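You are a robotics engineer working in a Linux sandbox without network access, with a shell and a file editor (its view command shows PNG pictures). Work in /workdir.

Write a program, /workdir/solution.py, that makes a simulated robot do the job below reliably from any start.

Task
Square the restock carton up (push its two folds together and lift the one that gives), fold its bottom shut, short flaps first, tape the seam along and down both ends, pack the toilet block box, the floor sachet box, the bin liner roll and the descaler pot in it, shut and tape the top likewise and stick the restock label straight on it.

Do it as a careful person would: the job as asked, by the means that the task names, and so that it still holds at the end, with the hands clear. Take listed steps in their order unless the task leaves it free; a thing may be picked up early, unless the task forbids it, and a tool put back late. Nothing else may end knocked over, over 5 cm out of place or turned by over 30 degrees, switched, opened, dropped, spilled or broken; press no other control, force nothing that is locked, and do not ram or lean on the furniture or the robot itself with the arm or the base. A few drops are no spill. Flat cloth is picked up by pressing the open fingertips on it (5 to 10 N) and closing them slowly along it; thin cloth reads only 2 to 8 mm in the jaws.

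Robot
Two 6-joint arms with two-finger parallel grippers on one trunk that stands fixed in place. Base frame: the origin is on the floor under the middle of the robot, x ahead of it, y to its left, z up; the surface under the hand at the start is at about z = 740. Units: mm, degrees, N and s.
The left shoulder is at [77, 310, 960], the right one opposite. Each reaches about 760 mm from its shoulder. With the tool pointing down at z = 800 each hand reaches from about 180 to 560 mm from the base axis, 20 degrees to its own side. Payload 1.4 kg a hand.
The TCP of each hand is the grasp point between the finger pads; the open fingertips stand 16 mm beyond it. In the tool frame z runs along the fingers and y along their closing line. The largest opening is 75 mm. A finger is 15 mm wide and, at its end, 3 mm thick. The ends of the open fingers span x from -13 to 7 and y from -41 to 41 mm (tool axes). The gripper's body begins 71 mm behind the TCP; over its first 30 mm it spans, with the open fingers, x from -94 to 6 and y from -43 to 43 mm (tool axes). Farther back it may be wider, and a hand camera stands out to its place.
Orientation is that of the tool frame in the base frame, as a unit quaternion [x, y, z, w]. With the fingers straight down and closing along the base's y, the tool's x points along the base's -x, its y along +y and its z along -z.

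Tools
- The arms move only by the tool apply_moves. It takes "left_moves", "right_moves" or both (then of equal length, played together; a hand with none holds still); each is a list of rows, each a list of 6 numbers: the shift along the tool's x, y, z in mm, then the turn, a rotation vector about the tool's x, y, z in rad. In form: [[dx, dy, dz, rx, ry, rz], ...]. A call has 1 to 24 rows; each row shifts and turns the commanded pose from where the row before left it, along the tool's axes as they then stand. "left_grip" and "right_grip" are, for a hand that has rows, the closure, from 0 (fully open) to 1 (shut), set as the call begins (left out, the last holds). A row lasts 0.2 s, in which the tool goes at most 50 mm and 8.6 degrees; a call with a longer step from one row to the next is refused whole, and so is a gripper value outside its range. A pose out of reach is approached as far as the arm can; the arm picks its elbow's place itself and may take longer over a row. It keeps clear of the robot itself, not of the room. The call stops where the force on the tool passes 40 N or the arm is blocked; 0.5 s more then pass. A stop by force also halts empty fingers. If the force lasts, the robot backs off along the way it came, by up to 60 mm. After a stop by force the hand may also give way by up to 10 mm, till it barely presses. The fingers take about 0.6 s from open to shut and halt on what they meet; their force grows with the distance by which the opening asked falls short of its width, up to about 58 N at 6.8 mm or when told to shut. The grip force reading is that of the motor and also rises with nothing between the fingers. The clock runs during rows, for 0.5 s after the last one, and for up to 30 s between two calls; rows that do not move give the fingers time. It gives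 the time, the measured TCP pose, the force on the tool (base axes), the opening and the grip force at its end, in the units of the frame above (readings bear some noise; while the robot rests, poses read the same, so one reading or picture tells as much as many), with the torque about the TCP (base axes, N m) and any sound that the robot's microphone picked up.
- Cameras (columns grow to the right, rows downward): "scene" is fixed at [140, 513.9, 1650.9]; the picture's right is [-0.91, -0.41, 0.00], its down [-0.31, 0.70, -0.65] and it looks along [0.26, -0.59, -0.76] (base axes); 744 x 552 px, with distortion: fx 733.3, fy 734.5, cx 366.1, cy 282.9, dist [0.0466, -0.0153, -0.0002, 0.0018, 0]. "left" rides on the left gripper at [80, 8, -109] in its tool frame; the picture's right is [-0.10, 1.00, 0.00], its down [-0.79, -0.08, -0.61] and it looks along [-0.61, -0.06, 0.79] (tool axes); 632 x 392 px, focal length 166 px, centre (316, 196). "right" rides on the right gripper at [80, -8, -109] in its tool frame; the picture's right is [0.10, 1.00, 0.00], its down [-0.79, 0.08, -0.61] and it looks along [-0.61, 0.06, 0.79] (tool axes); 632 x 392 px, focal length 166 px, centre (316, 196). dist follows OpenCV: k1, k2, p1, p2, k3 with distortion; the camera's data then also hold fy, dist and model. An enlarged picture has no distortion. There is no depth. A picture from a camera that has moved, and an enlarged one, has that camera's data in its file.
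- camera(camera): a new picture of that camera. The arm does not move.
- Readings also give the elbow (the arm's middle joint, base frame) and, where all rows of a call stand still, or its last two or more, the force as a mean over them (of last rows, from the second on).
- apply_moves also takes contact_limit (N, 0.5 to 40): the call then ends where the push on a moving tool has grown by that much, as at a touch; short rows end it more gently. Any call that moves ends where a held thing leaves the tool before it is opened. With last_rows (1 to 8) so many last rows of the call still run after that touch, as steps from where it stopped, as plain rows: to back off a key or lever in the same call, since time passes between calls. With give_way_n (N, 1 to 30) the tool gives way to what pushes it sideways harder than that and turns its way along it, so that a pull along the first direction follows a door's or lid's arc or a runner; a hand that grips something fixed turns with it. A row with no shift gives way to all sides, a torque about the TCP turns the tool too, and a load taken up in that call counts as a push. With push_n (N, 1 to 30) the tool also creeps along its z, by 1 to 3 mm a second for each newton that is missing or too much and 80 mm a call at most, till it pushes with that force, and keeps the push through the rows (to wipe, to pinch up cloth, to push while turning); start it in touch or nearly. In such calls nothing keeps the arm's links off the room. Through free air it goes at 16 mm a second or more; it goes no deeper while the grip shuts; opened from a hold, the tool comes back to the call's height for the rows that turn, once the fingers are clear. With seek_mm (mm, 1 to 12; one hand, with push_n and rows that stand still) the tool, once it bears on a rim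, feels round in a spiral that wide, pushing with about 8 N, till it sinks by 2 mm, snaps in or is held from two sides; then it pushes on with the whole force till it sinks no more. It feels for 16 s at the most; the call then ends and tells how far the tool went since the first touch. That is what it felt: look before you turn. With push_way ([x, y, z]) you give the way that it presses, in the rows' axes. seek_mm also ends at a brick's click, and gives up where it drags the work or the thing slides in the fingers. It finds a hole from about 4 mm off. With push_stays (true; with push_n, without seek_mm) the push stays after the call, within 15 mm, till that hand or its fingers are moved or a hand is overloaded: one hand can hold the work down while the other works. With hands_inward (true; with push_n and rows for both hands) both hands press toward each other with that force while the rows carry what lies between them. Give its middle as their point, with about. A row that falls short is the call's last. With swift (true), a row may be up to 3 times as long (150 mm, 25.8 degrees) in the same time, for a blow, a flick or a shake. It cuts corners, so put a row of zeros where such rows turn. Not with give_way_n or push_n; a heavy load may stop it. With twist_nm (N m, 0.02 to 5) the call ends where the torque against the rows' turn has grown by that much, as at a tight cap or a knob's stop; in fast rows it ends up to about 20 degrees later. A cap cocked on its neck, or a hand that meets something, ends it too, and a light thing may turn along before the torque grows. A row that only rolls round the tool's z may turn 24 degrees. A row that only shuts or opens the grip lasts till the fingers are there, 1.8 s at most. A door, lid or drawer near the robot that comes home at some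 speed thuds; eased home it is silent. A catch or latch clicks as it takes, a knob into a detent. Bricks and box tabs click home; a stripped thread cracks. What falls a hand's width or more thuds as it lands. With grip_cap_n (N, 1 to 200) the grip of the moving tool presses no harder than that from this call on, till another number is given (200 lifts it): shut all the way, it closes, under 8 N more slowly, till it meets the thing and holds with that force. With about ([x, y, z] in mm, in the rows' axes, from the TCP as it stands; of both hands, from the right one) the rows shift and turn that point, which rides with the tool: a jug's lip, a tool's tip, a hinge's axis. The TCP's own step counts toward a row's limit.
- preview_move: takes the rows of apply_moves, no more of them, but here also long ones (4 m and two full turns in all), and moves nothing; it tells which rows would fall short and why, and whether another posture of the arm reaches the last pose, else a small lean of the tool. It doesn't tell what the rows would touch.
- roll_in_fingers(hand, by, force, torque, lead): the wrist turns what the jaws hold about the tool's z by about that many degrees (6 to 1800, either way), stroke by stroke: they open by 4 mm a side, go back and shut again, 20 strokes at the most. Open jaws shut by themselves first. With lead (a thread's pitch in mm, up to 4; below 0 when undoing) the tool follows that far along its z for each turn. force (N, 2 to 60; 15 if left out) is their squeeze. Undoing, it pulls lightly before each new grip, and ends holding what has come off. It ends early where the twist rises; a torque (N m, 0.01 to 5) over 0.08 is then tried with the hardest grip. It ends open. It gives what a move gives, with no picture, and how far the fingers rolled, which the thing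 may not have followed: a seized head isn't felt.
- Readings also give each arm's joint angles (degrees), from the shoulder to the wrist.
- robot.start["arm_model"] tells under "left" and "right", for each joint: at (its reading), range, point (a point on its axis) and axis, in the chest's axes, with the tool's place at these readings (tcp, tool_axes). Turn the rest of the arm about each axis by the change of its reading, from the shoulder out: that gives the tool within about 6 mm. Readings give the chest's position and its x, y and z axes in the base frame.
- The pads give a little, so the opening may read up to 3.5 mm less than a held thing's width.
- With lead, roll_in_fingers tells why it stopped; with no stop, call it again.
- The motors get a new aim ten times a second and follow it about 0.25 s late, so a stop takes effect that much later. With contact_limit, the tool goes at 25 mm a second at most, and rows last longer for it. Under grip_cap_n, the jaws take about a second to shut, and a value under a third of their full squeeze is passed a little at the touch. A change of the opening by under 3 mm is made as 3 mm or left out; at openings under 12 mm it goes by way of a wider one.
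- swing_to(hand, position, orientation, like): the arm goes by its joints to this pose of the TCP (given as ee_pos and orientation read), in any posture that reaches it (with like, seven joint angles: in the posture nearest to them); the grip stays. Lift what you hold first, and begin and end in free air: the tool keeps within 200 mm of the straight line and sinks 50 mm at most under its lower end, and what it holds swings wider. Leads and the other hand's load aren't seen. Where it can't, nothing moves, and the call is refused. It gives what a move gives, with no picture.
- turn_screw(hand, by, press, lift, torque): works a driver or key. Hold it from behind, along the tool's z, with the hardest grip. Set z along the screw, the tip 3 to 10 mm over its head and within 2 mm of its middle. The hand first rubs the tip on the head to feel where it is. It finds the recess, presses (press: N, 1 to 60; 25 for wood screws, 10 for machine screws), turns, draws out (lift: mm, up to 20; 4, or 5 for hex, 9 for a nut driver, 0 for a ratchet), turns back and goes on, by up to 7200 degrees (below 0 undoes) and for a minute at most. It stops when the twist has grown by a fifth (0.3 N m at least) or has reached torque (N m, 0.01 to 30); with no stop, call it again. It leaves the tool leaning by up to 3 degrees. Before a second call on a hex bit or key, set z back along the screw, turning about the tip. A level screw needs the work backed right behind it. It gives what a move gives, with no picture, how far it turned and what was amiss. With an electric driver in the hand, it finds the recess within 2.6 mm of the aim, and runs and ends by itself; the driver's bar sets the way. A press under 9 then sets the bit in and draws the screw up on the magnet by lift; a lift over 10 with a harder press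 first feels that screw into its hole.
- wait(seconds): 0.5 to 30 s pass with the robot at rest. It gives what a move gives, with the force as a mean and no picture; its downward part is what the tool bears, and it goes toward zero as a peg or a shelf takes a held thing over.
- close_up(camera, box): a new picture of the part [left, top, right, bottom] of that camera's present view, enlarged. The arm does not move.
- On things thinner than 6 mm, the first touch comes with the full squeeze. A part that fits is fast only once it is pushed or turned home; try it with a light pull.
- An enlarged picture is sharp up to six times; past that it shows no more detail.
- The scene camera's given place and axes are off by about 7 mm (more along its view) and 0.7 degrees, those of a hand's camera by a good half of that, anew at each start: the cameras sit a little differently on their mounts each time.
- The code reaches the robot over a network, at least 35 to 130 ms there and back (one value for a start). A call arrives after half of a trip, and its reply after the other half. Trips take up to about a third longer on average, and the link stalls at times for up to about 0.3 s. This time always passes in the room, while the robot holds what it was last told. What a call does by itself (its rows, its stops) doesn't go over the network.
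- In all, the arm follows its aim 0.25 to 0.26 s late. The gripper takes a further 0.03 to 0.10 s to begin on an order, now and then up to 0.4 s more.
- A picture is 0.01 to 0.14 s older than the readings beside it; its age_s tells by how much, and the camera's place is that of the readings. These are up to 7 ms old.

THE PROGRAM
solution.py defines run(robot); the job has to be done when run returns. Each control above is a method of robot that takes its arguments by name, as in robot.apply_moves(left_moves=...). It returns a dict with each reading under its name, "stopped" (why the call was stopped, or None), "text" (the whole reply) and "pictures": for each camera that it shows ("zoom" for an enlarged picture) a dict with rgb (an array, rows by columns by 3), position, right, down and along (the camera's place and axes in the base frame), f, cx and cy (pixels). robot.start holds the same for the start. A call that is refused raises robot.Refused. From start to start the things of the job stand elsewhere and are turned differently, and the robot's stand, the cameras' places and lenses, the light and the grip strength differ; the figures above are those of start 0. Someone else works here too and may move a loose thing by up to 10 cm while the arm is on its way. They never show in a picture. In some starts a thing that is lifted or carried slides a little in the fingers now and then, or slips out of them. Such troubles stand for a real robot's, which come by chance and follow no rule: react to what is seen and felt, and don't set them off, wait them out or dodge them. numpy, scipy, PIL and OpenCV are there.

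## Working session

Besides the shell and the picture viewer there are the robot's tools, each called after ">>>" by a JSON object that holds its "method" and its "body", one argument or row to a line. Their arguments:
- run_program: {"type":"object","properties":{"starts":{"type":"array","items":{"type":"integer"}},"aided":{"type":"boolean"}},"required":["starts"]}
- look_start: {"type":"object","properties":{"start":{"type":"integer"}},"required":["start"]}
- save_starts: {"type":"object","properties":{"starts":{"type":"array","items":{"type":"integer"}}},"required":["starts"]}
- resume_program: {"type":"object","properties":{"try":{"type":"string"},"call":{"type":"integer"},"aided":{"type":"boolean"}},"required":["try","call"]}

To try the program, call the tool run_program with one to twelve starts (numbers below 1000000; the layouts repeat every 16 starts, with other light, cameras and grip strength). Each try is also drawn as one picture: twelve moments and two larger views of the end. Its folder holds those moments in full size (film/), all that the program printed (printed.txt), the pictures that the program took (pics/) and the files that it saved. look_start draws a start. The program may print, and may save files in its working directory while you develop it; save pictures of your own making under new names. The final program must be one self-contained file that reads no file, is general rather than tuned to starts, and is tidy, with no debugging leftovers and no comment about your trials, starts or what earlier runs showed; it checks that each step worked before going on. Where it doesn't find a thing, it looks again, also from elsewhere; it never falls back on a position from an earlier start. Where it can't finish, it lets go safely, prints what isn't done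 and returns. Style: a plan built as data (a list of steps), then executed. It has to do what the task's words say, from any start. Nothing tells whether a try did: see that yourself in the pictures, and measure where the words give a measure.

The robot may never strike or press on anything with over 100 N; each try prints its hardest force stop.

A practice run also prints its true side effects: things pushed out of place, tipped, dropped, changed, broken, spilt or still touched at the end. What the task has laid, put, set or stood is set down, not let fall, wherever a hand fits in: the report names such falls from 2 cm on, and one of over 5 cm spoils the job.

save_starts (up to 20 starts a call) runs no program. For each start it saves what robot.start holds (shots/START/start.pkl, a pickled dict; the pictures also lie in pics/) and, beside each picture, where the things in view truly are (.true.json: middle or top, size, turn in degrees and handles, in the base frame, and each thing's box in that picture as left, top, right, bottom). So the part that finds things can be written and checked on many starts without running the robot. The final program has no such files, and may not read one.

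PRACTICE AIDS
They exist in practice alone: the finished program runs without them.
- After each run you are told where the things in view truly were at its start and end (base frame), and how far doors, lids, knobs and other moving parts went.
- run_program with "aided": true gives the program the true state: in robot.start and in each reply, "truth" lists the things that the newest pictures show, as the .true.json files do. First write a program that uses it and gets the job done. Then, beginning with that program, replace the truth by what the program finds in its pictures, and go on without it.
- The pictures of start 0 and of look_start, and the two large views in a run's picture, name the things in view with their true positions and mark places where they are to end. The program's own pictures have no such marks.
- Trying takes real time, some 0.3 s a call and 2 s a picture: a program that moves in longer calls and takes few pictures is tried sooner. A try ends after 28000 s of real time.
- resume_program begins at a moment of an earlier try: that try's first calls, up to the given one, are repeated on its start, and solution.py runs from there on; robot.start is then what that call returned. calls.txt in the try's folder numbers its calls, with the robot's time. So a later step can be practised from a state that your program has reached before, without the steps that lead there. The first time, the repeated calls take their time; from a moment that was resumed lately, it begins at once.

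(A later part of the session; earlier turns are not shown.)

```bash
cd /workdir && cat sight.py; cat last.sh all.sh
```

```text
from core import *
from functools import cached_property
# ---------------------------------------------------------------- pictures and self-calibration

ARM_DOUBT = np.r_[[3.0] * 6, [4] * 3, 3, 2.5, 5, [0.006] * 3]   # joint zeros, fingertips, camera mount
VIEW_DOUBT = np.r_[[0.4] * 3, [0.0025] * 3]                     # play in the joints
PICTURE = np.array([632.0, 392.0])
LABEL_HEIGHT = TABLE + 75
MIDWAY = np.array([0.0, 15, 116, 49, 90, 0])                    # a posture in the middle of an arm's space
SURVEY = np.array([(-5, 15, 75, 70, 122, -100), (-25, -5, 82, 74, 115, -100), (-23, -5, 70, 70, 55, -30),
                   (-6, -30, 93, 56, 67, -61), (-15, -40, 138, 42, 43, -77), (-7, -44, 158, -10, 74, -60),
                   (52, -21, 159, 20, 131, -96), (28, 8, 128, 16, 110, -106), (24, 24, 91, 58, 97, -99),
                   (21, 20, 49, 72, 87, 43), (17, -12, 107, 15, 74, 94), (6, 1, 152, 7, 26, 106)], float)


class View:
    """A picture from a hand's camera. It follows the arm's calibration."""

    def __init__(self, picture, arm, arms):
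        self.arm, self.read, self.rgb, self.f = arm, arm.read, picture['rgb'], picture['f']
        self.middle = np.array([picture['cx'], picture['cy']]) - 0.5
        given = pose(np.array(picture['position']), axes(picture['along'], picture['right']))
        self.mount = np.linalg.inv(arm.tool(arm.read, true=False)) @ given
        self.open = self.past(arms)

    @property
    def T(self):
        return self.arm.tool(self.read + self.arm.offset) @ self.arm.lens @ self.mount

    def past(self, arms):
        """Mask of the pixels that no part of the robot covers."""
        height, width = self.rgb.shape[:2]
        rays = unit(self.rays(np.dstack(np.meshgrid(np.arange(2, width, 4), np.arange(2, height, 4)))))
        covered = np.zeros(rays.shape[:2], bool)
        for arm in arms:
            centres, radii = arm.spheres(arm.q, arm.hand())
            centres, radii = place(np.linalg.inv(self.T), centres), radii + (4 if arm is self.arm else 20)
            far = np.linalg.norm(centres, axis=1)
            ahead = far > radii + 25
            covered |= (rays @ centres[ahead].T > np.sqrt(far[ahead] ** 2 - radii[ahead] ** 2)).any(-1)
        covered = ndimage.binary_dilation(covered, iterations=2)
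        return cv2.resize(np.uint8(~covered), (width, height), interpolation=cv2.INTER_NEAREST)

    def rays(self, pixels):
        return np.concatenate([(pixels - self.middle) / self.f, np.ones_like(pixels[..., :1])], -1)

    def pixels(self, points, frame=np.eye(4)):
        """Where points, given in one frame or in each of many, show in the picture."""
        lens = np.array([[self.f, 0, self.middle[0]], [0, self.f, self.middle[1]], [0, 0, 1]])
        P = np.float32(lens @ np.linalg.inv(self.T)[:3] @ frame)
        rays = np.float32(points) @ np.swapaxes(P[..., :3], -1, -2) + P[..., None, :, 3]
        return (rays[..., :2] / rays[..., 2:].clip(1e-3)).clip(-999, 9999)

    @cached_property
    def colours(self):
        """For each pixel, the number of the likeliest colour."""
        tint = tints(cv2.GaussianBlur(self.rgb, (3, 3), 0.7)) - np.float32(self.arm.tint)
        odd = [(((tint - c[:3]) / c[3:]) ** 2).sum(-1) for c in np.float32(list(COLOURS.values()))]
        return np.uint8(np.argmin(odd + [np.full_like(odd[0], 14)], axis=0))

    @cached_property
    def edges(self):
        """For each pixel, the cosine and sine of twice the angle across an edge, scaled by how marked that is."""
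        logs = cv2.GaussianBlur(np.log(self.rgb + np.float32(12)), (0, 0), 0.6)
        x, y = (cv2.Sobel(logs, -1, *way, scale=0.125) for way in ((1, 0), (0, 1)))
        strength = (x * x + y * y).sum(-1, keepdims=True)
        around = cv2.GaussianBlur(strength, (0, 0), 1.5)[..., None]
        return np.dstack([(x * x - y * y).sum(-1), (2 * x * y).sum(-1)]) / (0.4 * strength + around + 0.0015)

    def grain(self, blur):
        return cv2.GaussianBlur(self.edges, (0, 0), blur + 0.3) * np.hypot(1, blur / 1.2)

    def drape(self, surface, *layers):
        """Layers of this picture as they lie on a grid of points."""
        where = self.pixels(surface)
        return [cv2.remap(layer, where, None, cv2.INTER_LINEAR) for layer in layers]


def surfaces():
    """Grids of points near which print can be expected: just over the table, and on a slope behind it."""
    x, y = np.mgrid[860:200:-1.2, 480:-560:-1.2]
    yield np.dstack([x, y, 0 * x + TABLE + 35])
    rise, turn = np.mgrid[380:0:-1.2, 40:-110:-0.1]
    yield level(turn) * (690 + 0.48 * rise[..., None]) + UP * (TABLE + 0.88 * rise[..., None])


def features(view, surface):
    """Pixels, rough places and descriptors of the marks that a view shows when draped over a surface."""
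    grey, known = view.drape(surface, cv2.cvtColor(view.rgb, cv2.COLOR_RGB2GRAY), view.open)
    keys, looks = cv2.SIFT_create(1200, contrastThreshold=0.02).detectAndCompute(grey, cv2.erode(known, np.ones((9, 9))))
    if len(keys) < 8:
        return np.zeros((0, 2)), np.zeros((0, 3)), np.zeros((0, 128))
    cells = np.array([key.pt[::-1] for key in keys]).T
    places = np.stack([ndimage.map_coordinates(surface[..., k], cells, order=1) for k in range(3)], -1)
    return view.pixels(places), places, np.sqrt(looks / looks.sum(1, keepdims=True))


def matches(one, other):
    """Pairs of features that look alike and agree, plane by plane, with a homography."""
    if not len(one[0]) or not len(other[0]):
        return
    alike = one[2] @ other[2].T * (spatial.distance.cdist(one[1], other[1]) < 160)
    second, first = -np.sort(-alike, axis=1)[:, 1::-1].T
    b = alike.argmax(1)
    a = np.flatnonzero((1 - first < 0.52 * (1 - second)) & (alike.argmax(0)[b] == np.arange(len(b))))
    while len(a) >= 7:
        agree = cv2.findHomography(one[0][a], other[0][b[a]], cv2.RANSAC, 2.0)[1].ravel() > 0
        if agree.sum() < 7:
            break
        yield from zip(a[agree], b[a[agree]])
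        a = a[~agree]


def sightings(views):
    """For each sighting of a mark that three views or more show: view, mark and pixel; and the marks' rough places."""
    found, pairs = [], []
    for surface in surfaces():
        batch = [features(view, surface) for view in views]
        firsts = sum(len(f[0]) for f in found) + np.cumsum([0] + [len(f[0]) for f in batch])
        pairs += [(firsts[i] + a, firsts[k] + b) for i in range(len(views)) for k in range(i)
                  for a, b in matches(batch[i], batch[k])]
        found += batch
    if len(pairs) < 300:
        raise Failed('too few marks are in view to calibrate the arms')
    pixels, places = (np.concatenate([f[k] for f in found]) for k in (0, 1))
    seen_in = np.concatenate([np.full(len(f[0]), k % len(views)) for k, f in enumerate(found)])
    links = sparse.coo_matrix((np.ones(len(pairs)), np.transpose(pairs)), (len(pixels),) * 2)
    marks = sparse.csgraph.connected_components(links, directed=False)[1]
    kept = np.bincount(marks)[marks] >= 3
    _, first, marks = np.unique(marks[kept], return_index=True, return_inverse=True)
    return seen_in[kept], marks, pixels[kept], places[kept][first]


def calibrate(arms, views):
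    """Find each arm's joint zeros, shoulder place and camera mount, so that all views agree on where the
    marks in them lie (bundle adjustment). Returns the median miss in pixels."""
    seen_in, marks, pixels, places = sightings(views)
    owner = np.array([arms.index(view.arm) for view in views])
    reads, mounts, middles, focals = (np.array([getattr(view, name) for view in views])
                                      for name in ('read', 'mount', 'middle', 'f'))

    def base(arm, errors):
        return errors[..., 6:9] + (arm.tool(MIDWAY, False) - arm.tool(MIDWAY + errors[..., :6], False))[..., :3, 3]

    def cameras(own):
        errors = own[:, :15] * ARM_DOUBT
        tools = np.array([shifted(arm.tool(reads + errors[:, :6], False), base(arm, errors)) for arm in arms])
        T = tools[owner, np.arange(len(views))] @ motion(errors[:, 9:]) @ mounts @ motion(own[:, 15:] * VIEW_DOUBT)
        return np.linalg.inv(T)[seen_in]

    def misses(T, moved):
        local = (T[:, :3, :3] @ (places + 500 * moved)[marks, :, None])[..., 0] + T[:, :3, 3]
        return middles[seen_in] + focals[seen_in, None] * local[:, :2] / local[:, 2:].clip(30) - pixels

    of_view = np.c_[15 * owner[:, None] + np.arange(15), 30 + np.arange(6 * len(views)).reshape(-1, 6)]
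    of_mark = 30 + 6 * len(views) + np.arange(places.size).reshape(-1, 3)
    columns = np.repeat(np.c_[of_view[seen_in], of_mark[marks]], 2, axis=0)
    x = np.zeros(of_mark.max() + 1)
    for scale in np.r_[np.geomspace(40, 0.7, 10), [0.7] * 6]:
        own, moved = x[of_view], x[of_mark]
        T = cameras(own)
        miss = misses(T, moved)
        nudged = [misses(cameras(own + e), moved) for e in 1e-4 * np.eye(21)] + [misses(T, moved + e) for e in 1e-4 * np.eye(3)]
        weight = 1 / np.sqrt(scale ** 2 + (miss ** 2).sum(1, keepdims=True))
        slopes = np.stack([(n - miss) * weight / 1e-4 for n in nudged], -1)
        J = sparse.csr_matrix((slopes.ravel(), columns.ravel(), np.arange(len(columns) + 1) * 24), (len(columns), len(x)))
        order = np.arange(len(x))[::-1]
        normal = (J.T @ J + sparse.identity(len(x))).tocsc()[order][:, order]
        x -= sparse.linalg.spsolve(normal, (J.T @ (miss * weight).ravel() + x * (np.arange(len(x)) < of_mark.min()))[order], permc_spec='NATURAL')[order]
    heights = (places + 500 * x[of_mark])[:, 2]
    trials = LABEL_HEIGHT + np.arange(-22, 22, 0.25)
    label = trials[np.exp(-(heights[:, None] - trials) ** 2 / 3).sum(0).argmax()]
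    for arm, errors in zip(arms, x[:30].reshape(2, 15) * ARM_DOUBT):
        arm.offset, arm.base, arm.lens = errors[:6], base(arm, errors) + UP * (LABEL_HEIGHT - label), motion(errors[9:])
    return np.median(np.linalg.norm(miss, axis=1))


# ---------------------------------------------------------------- finding things

COLOURS = {  # log of red/green, blue/green and brightness, less the table's; then their spreads
    'table': (0, 0, 0, 0.02, 0.05, 0.3), 'card': (0.06, -0.01, -0.3, 0.03, 0.06, 0.45),
    'white': (-0.15, 0.29, 0.3, 0.07, 0.12, 0.3), 'dark': (-0.13, 0.26, -0.9, 0.1, 0.15, 0.35),
    'blue': (-0.45, 0.9, -0.3, 0.25, 0.3, 0.5), 'green': (-0.7, -0.1, -0.3, 0.25, 0.2, 0.5),
    'yellow': (0.06, -1.2, -0.3, 0.07, 0.4, 0.4), 'red': (0.87, 0.15, -0.5, 0.2, 0.15, 0.4),
    'orange': (0.26, -0.42, -0.35, 0.07, 0.15, 0.4)}


def tints(rgb):
    return np.log(rgb + np.float32(6)) @ np.float32([[1, 0, 1 / 3], [-1, -1, 1 / 3], [0, 1, 1 / 3]])


def table_tint(views):
    """The table's colour as one camera renders it."""
    x, y = np.mgrid[300:660:8.0, -500:300:8.0]
    layers = [view.drape(np.dstack([x, y, 0 * x + TABLE]), view.rgb, view.open) for view in views]
    seen = tints(np.concatenate([rgb[known > 0] for rgb, known in layers]))
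    seen = seen[(np.abs(seen - np.median(seen, 0)) < (0.1, 0.08, 0.5)).all(1)]
    return np.median(seen[seen[:, 0] - seen[:, 2] / 8 < np.percentile(seen[:, 0] - seen[:, 2] / 8, 60)], 0)


def rectangle(x0, x1, y0, y1, z):
    return np.array([(x0, y0, z), (x1, y0, z), (x1, y1, z), (x0, y1, z), (x0, y0, z)], float)


def circle(x, y, radius, z):
    return np.array([x, y, z]) + radius * level(np.arange(0, 361, 20))


def filled(outline):
    """Points spread over the inside of a closed outline."""
    rim = dotted(outline, np.linalg.norm(np.diff(outline, axis=0), axis=1).sum() / 14)[0]
    middle = outline[1:].mean(0)
    return middle + np.r_[0.88 * (rim - middle), 0.5 * (rim[::2] - middle)]


def dotted(line, apart):
    """Points along a line of straight pieces, and its direction at each."""
    counts = np.maximum(np.linalg.norm(np.diff(line, axis=0), axis=1) / apart, 1).round().astype(int)
    points = [np.linspace(a, b, 2 * n + 1)[1::2] for a, b, n in zip(line, line[1:], counts)]
    return np.concatenate(points), np.repeat(unit(np.diff(line, axis=0)), counts, axis=0)


def hidden(eye, points, blocks):
    """Which points lie behind a block, seen from the eye."""
    behind = np.zeros(len(points), bool)
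    for centre, R, half in blocks:
        start, way = (eye - centre) @ R, (points - eye) @ R + 1e-9
        walls = np.array([(side * (half - 0.6) - start) / way for side in (-1, 1)])
        enter, leave = walls.min(0).max(1), walls.max(0).min(1)
        behind |= (enter < leave) & (enter < 1) & (leave > 0)
    return behind


class Model:
    """What a thing looks like, in its own frame: lines that show as edges, coloured points, and blocks that hide."""

    def __init__(self, lines, paint, blocks=()):
        self.radius = np.linalg.norm(np.concatenate(lines)[:, :2], axis=1).max()
        self.edges, self.ways = map(np.concatenate, zip(*[dotted(line, self.radius / 9) for line in lines]))
        self.spots = np.concatenate([points for _, points in paint])
        self.colours = np.concatenate([[list(COLOURS).index(colour)] * len(points) for colour, points in paint])
        self.blocks = blocks

    def agreement(self, poses, views, blur, others, most):
        """For each pose, the shares of the colours and of the edges that the views bear out."""
        middle, sums = poses[len(poses) // 2], np.zeros((2, 2, len(poses)))
        random = np.random.default_rng(0)
        for view in views:
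            eye = view.T[:3, 3]
            far = np.linalg.norm(eye - middle[:3, 3])
            for kind, points in enumerate((self.spots, self.edges)):
                covered = hidden(place(np.linalg.inv(middle), eye), points, self.blocks) | hidden(eye, place(middle, points), others)
                picks = random.permutation(np.flatnonzero(~covered))[:most]
                if not len(picks):
                    continue
                where = view.pixels(points[picks], poses)
                known = cv2.remap(view.open, where, None, cv2.INTER_NEAREST)
                if kind:
                    x, y = np.moveaxis(view.pixels(points[picks] + self.ways[picks], poses) - where, -1, 0)
                    grain = cv2.remap(view.grain(blur * view.f / far), where, None, cv2.INTER_LINEAR)
                    match = ((y * y - x * x) * grain[..., 0] - 2 * x * y * grain[..., 1]) / (x * x + y * y + 1e-3)
                else:
                    match = cv2.remap(view.colours, where, None, cv2.INTER_NEAREST) == self.colours[picks]
                weight = min(view.f / far, 1.5) * unit(eye - middle[:3, 3])[2]
                sums[kind] += weight * np.array([(match * known).sum(1), 0.8 * known.sum(1) + 0.2 * len(picks) / len(views)]) / len(picks)
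        return 0.8 * sums[:, 0] / sums[:, 1].clip(1e-6)

    def fit(self, views, guess, reach, swing, others=()):
        """The pose within `reach` mm and `swing` degrees of the guess that best fits the views, and its shares."""
        def around(T, mm, steps, turns):
            x, y, turn = grid(*[np.arange(-n, n + 1) * mm for n in (*steps, turns)])
            return pose(T[:3, 3] + np.c_[x, y, 0 * x], spin(UP, np.degrees(turn / self.radius)) @ T[:3, :3])

        def scores(poses, mm, most):
            parts = [poses[k::len(poses) // 20000 + 1] for k in range(len(poses) // 20000 + 1)]
            shares = [self.agreement(part, views, 0.55 * mm, others, most) for part in parts]
            return np.concatenate(parts), np.concatenate(shares, axis=1)

        first = np.clip(self.radius / 5, 8, 16)
        steps = np.ceil(np.broadcast_to(reach, 2) / first)
        poses, shares = scores(around(guess, first, steps, np.ceil(np.radians(swing) * self.radius / first)), first, 24 if steps.prod() > 100 else 80)
        total, found = shares.sum(0), []
        for _ in range(7):
            T = poses[total.argmax()]
            total[np.abs(place(poses, self.edges[::9]) - place(T, self.edges[::9])).max((1, 2)) < 1.6 * first] = -1
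            for mm in np.geomspace(first / 2, 0.4, 5):
                near, shares = scores(around(T, mm, (2, 2), 2 if swing else 0), mm, 300)
                T, best = near[shares.sum(0).argmax()], shares[:, shares.sum(0).argmax()]
            found.append((T, best))
        return max(found, key=lambda pair: pair[1].sum())


class Sight(Rig):
    """The robot with its hand cameras."""

    def snap(self, arm, box=(0, 0, *PICTURE)):
        reply = self.take(self.robot.close_up(camera=arm.name, box=[int(side) for side in box]))
        return View(reply['pictures']['zoom'], arm, self.arms)

    def survey(self):
        """Picture the table from many postures, high over it, and calibrate the arms by these views."""
        views = []
        for q in SURVEY:
            tracks = {arm: arm.tool(np.linspace(arm.joints(arm.aim)[0], q, 13)[1:]) for arm in self.arms}
            self.move(tracks, width=dict.fromkeys(self.arms, 0), mm=45, deg=8)
            self.take(self.robot.wait(seconds=0.5))
            views += [self.snap(arm) for arm in self.arms]
        if calibrate(self.arms, views) > 0.8:
            raise Failed('the pictures do not agree on where the arms are')
        for arm in self.arms:
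            own = [view for view in views if view.arm is arm]
            arm.aim, arm.tint = arm.tool(arm.joints(arm.sent, true=False)[0] + arm.offset - arm.lead), table_tint(own)
            arm.eye, arm.focal = arm.lens @ own[0].mount, own[0].f
        return views

    def glance(self, points, margin=25, arms=None):
        """Enlarged views of some points, from each hand camera that has most of them in sight as it stands."""
        views = []
        for arm in arms or self.arms:
            local = place(np.linalg.inv(arm.now @ arm.eye), points)
            pixels = PICTURE / 2 + arm.focal * local[:, :2] / local[:, 2:].clip(1)
            inside = (np.abs(pixels / PICTURE - 0.5) < 0.5).all(1)
            far = np.median(local[:, 2])
            if inside.mean() > 0.45 and far < 650:
                low, high = pixels[inside].min(0), pixels[inside].max(0)
                size = PICTURE * np.clip(((high - low + 2 * margin * arm.focal / far) / PICTURE).max(), 0.2, 1)
                corner = np.clip((low + high - size) / 2, 0, PICTURE - size)
                views.append(self.snap(arm, np.r_[corner, corner + size]))
        return views

    def lookout(self, arm, point, far, obstacles, avoid=()):
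        """A pose from which the arm's camera has a steep and clear view of a point, unlike those to avoid."""
        aside, k = grid([-0.4, 0, 0.4], np.arange(len(STANCES)))
        rays = (STANCES[k] @ unit(np.c_[0 * aside - 0.15, aside, 0 * aside + 1])[..., None])[..., 0]
        steep = (rays[:, 2] < -0.6) & (rays[:, 2] > -0.95)
        for ray in avoid:
            steep &= rays @ ray < 0.9
        poses = pose(point - far * rays[steep], STANCES[k[steep]], arm.eye[:3, 3])
        other = self.other(arm).body(berth=55)
        scores = arm.rate(poses[:, None], [[TRUNK, other, *obstacles]], arm.hand()).clip(None, 1.2)
        sight = point - np.linspace(0.25, 0.9, 5)[:, None] * far * rays[steep][:, None]
        scores = np.where(scores > 0.4, scores + clearance(sight, 0, [other]).clip(None, 60) / 60, -9)
        scores -= np.linalg.norm((arm.joints(poses)[0] - arm.q) * SWEEP, axis=1) / 500
        return poses[scores.argmax()], rays[steep][scores.argmax()], scores.max()
#!/bin/bash
# last.sh START [fromline] : log of the newest run of that start
d=$(ls -d /workdir/runs/*_start$1 | tail -1); echo $d; tail -n +${2:-1} $d/log.txt | grep -v "^  see [1-9] " | sed 's/\[ */[/g; s/\. /  /g; s/\.\]/]/g; s/  */ /g' | cut -c1-${W:-230}; tail -5 $d/printed.txt
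#!/bin/bash
# all.sh START first last : per-call readings of the newest run
d=$(ls -d /workdir/runs/*_start$1 | tail -1); awk -v a=$2 -v b=$3 '$1>=a && $1<=b' $d/all.txt | sed 's/\[ */[/g; s/\. /  /g; s/\.\]/]/g; s/  */ /g; s/-0\b/0/g'
```

```bash
cd /workdir && cat pic.py && ls runs/059_start9/w | head -30 && python3 pic.py 9 0 30 4 0.55 && grep -n "pinched\|peeled\|over \|near \|laid\|pressed\|opened\|let go" -A1 runs/059_start9/log.txt | head -24 | sed 's/  */ /g' | cut -c1-260
```

```text
"""pic.py START first last [cols scale]: montage of the watch pictures of the newest run"""
import sys,glob,os
from vis import *
d=sorted(glob.glob(f'/workdir/runs/*_start{sys.argv[1]}'))[-1]
a=sys.argv[2:]; fs=[f for f in sorted(glob.glob(d+'/w/*.png')) if int(a[0])<=int(os.path.basename(f)[:4])<=int(a[1])]
ims=[]
for f in fs:
    i=np.array(Image.open(f).convert('RGB')); cv2.putText(i,os.path.basename(f)[:-4].lstrip('0'),(5,35),0,1.2,(0,255,255),2); ims.append(i)
mont(ims,int(a[2]) if len(a)>2 else 4,'v/a.png',float(a[3]) if len(a)>3 else .5)
0008 pinched.png
0010 peeled.png
0011 peeled2.png
0013 over.png
0015 near.png
0017 laid.png
0019 pressed.png
0021 opened.png
0023 let go.png
0034 rubbed.png
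0040 gripped.png
0047 lowered.png
0054 gripped.png
0060 lowered.png
0067 gripped.png
0073 lowered.png
8:pinched #8 t14 | l [662. 7. 819.] err [1. 2. 1.] F[ 2. -4. 0.] w7 | r [ 306. -451. 989.] err [2. 0. 2.] F[ 1. 2. -0.] w75
9- [ 520. -303. 715.] hd 90 z [100. -0. 0.] bB0 bT0 bW178 fB0 fT0 lB0 lT0 lW2 ('resto', [689.0, 14.0, 836.0], -90.0, 35)
10:peeled #10 t18 | l [661. 8. 903.] err [-1. 1. -7.] F[-1. -0. -3.] w0 | r [ 306. -451. 990.] err [2. 0. 2.] F[ 0. 0. -1.] w75
11- [ 520. -303. 715.] hd 90 z [100. -0. 0.] bB0 bT0 bW178 fB0 fT0 lB0 lT0 lW2 ('resto', [681.0, 14.0, 873.0], -90.0, 48)
12:peeled2 #11 t18 | l [661. 8. 903.] err [-1. 1. -7.] F[-1. -0. -3.] w0 | r [ 306. -451. 990.] err [2. 0. 2.] F[ 0. 0. -1.] w75
13- [ 520. -303. 715.] hd 90 z [100. -0. 0.] bB0 bT0 bW178 fB0 fT0 lB0 lT0 lW2 ('resto', [681.0, 14.0, 873.0], -90.0, 48)
14:over #13 t22 | l [ 510. -274. 849.] err [-1. -0. 4.] F[ 2. -4. 1.] w0 | r [ 306. -451. 990.] err [2. 0. 2.] F[ 0. 1. -1.] w75
15- [ 520. -303. 715.] hd 90 z [100. -0. 0.] bB0 bT0 bW178 fB0 fT0 lB0 lT0 lW2 ('resto', [528.0, -284.0, 817.0], -149.0, 47)
16:near #15 t24 | l [ 503. -263. 802.] err [-2. 1. -9.] F[ 6. -9. -2.] w0 | r [ 306. -452. 990.] err [ 2. -0. 2.] F[-0. 2. -1.] w75
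17- [ 520. -303. 715.] hd 90 z [100. -0. 0.] bB0 bT0 bW178 fB0 fT0 lB0 lT0 lW2 ('resto', [522.0, -282.0, 781.0], -150.0, 29)
18:laid #17 t27 | l [ 499. -254. 765.] err [ 1. -3. 11.] F[-3. 4. 5.] w0 | r [ 306. -452. 990.] err [ 2. -0. 3.] F[ 1. 0. -2.] w75
19- [ 521. -305. 715.] hd 90 z [100. -0. 0.] bB0 bT0 bW178 fB0 fT0 lB0 lT0 lW2 ('resto', [520.0, -277.0, 764.0], -150.0, 2)
20:pressed #19 t28 | l [ 498. -255. 763.] err [-0. -5. 9.] F[-8. 9. 9.] w0 | r [ 306. -452. 990.] err [ 2. -0. 3.] F[-1. 0. -1.] w75
21- [ 522. -305. 715.] hd 90 z [100. -0. 0.] bB0 bT0 bW178 fB0 fT0 lB0 lT0 lW2 ('resto', [521.0, -278.0, 764.0], -150.0, 2)
22:opened #21 t29 | l [ 499. -255. 766.] err [ 1. -5. 12.] F[-2. 3. 1.] w12 | r [ 306. -452. 990.] err [ 2. -0. 3.] F[ 0. 0. -1.] w75
23- [ 521. -305. 715.] hd 90 z [100. -0. -0.] bB0 bT0 bW178 fB0 fT0 lB0 lT0 lW2 ('resto', [520.0, -276.0, 761.0], -150.0, 2)
24:let go #23 t32 | l [ 473. -215. 777.] err [-4. 1. -7.] F[ 3. -6. -3.] w12 | r [ 306. -452. 990.] err [ 2. -0. 3.] F[-0. 0. -1.] w75
25- [ 505. -271. 715.] hd 93 z [100. 6. -0.] bB0 bT0 bW178 fB0 fT0 lB0 lT0 lW2 ('resto', [501.0, -243.0, 763.0], -147.0, 2)
```

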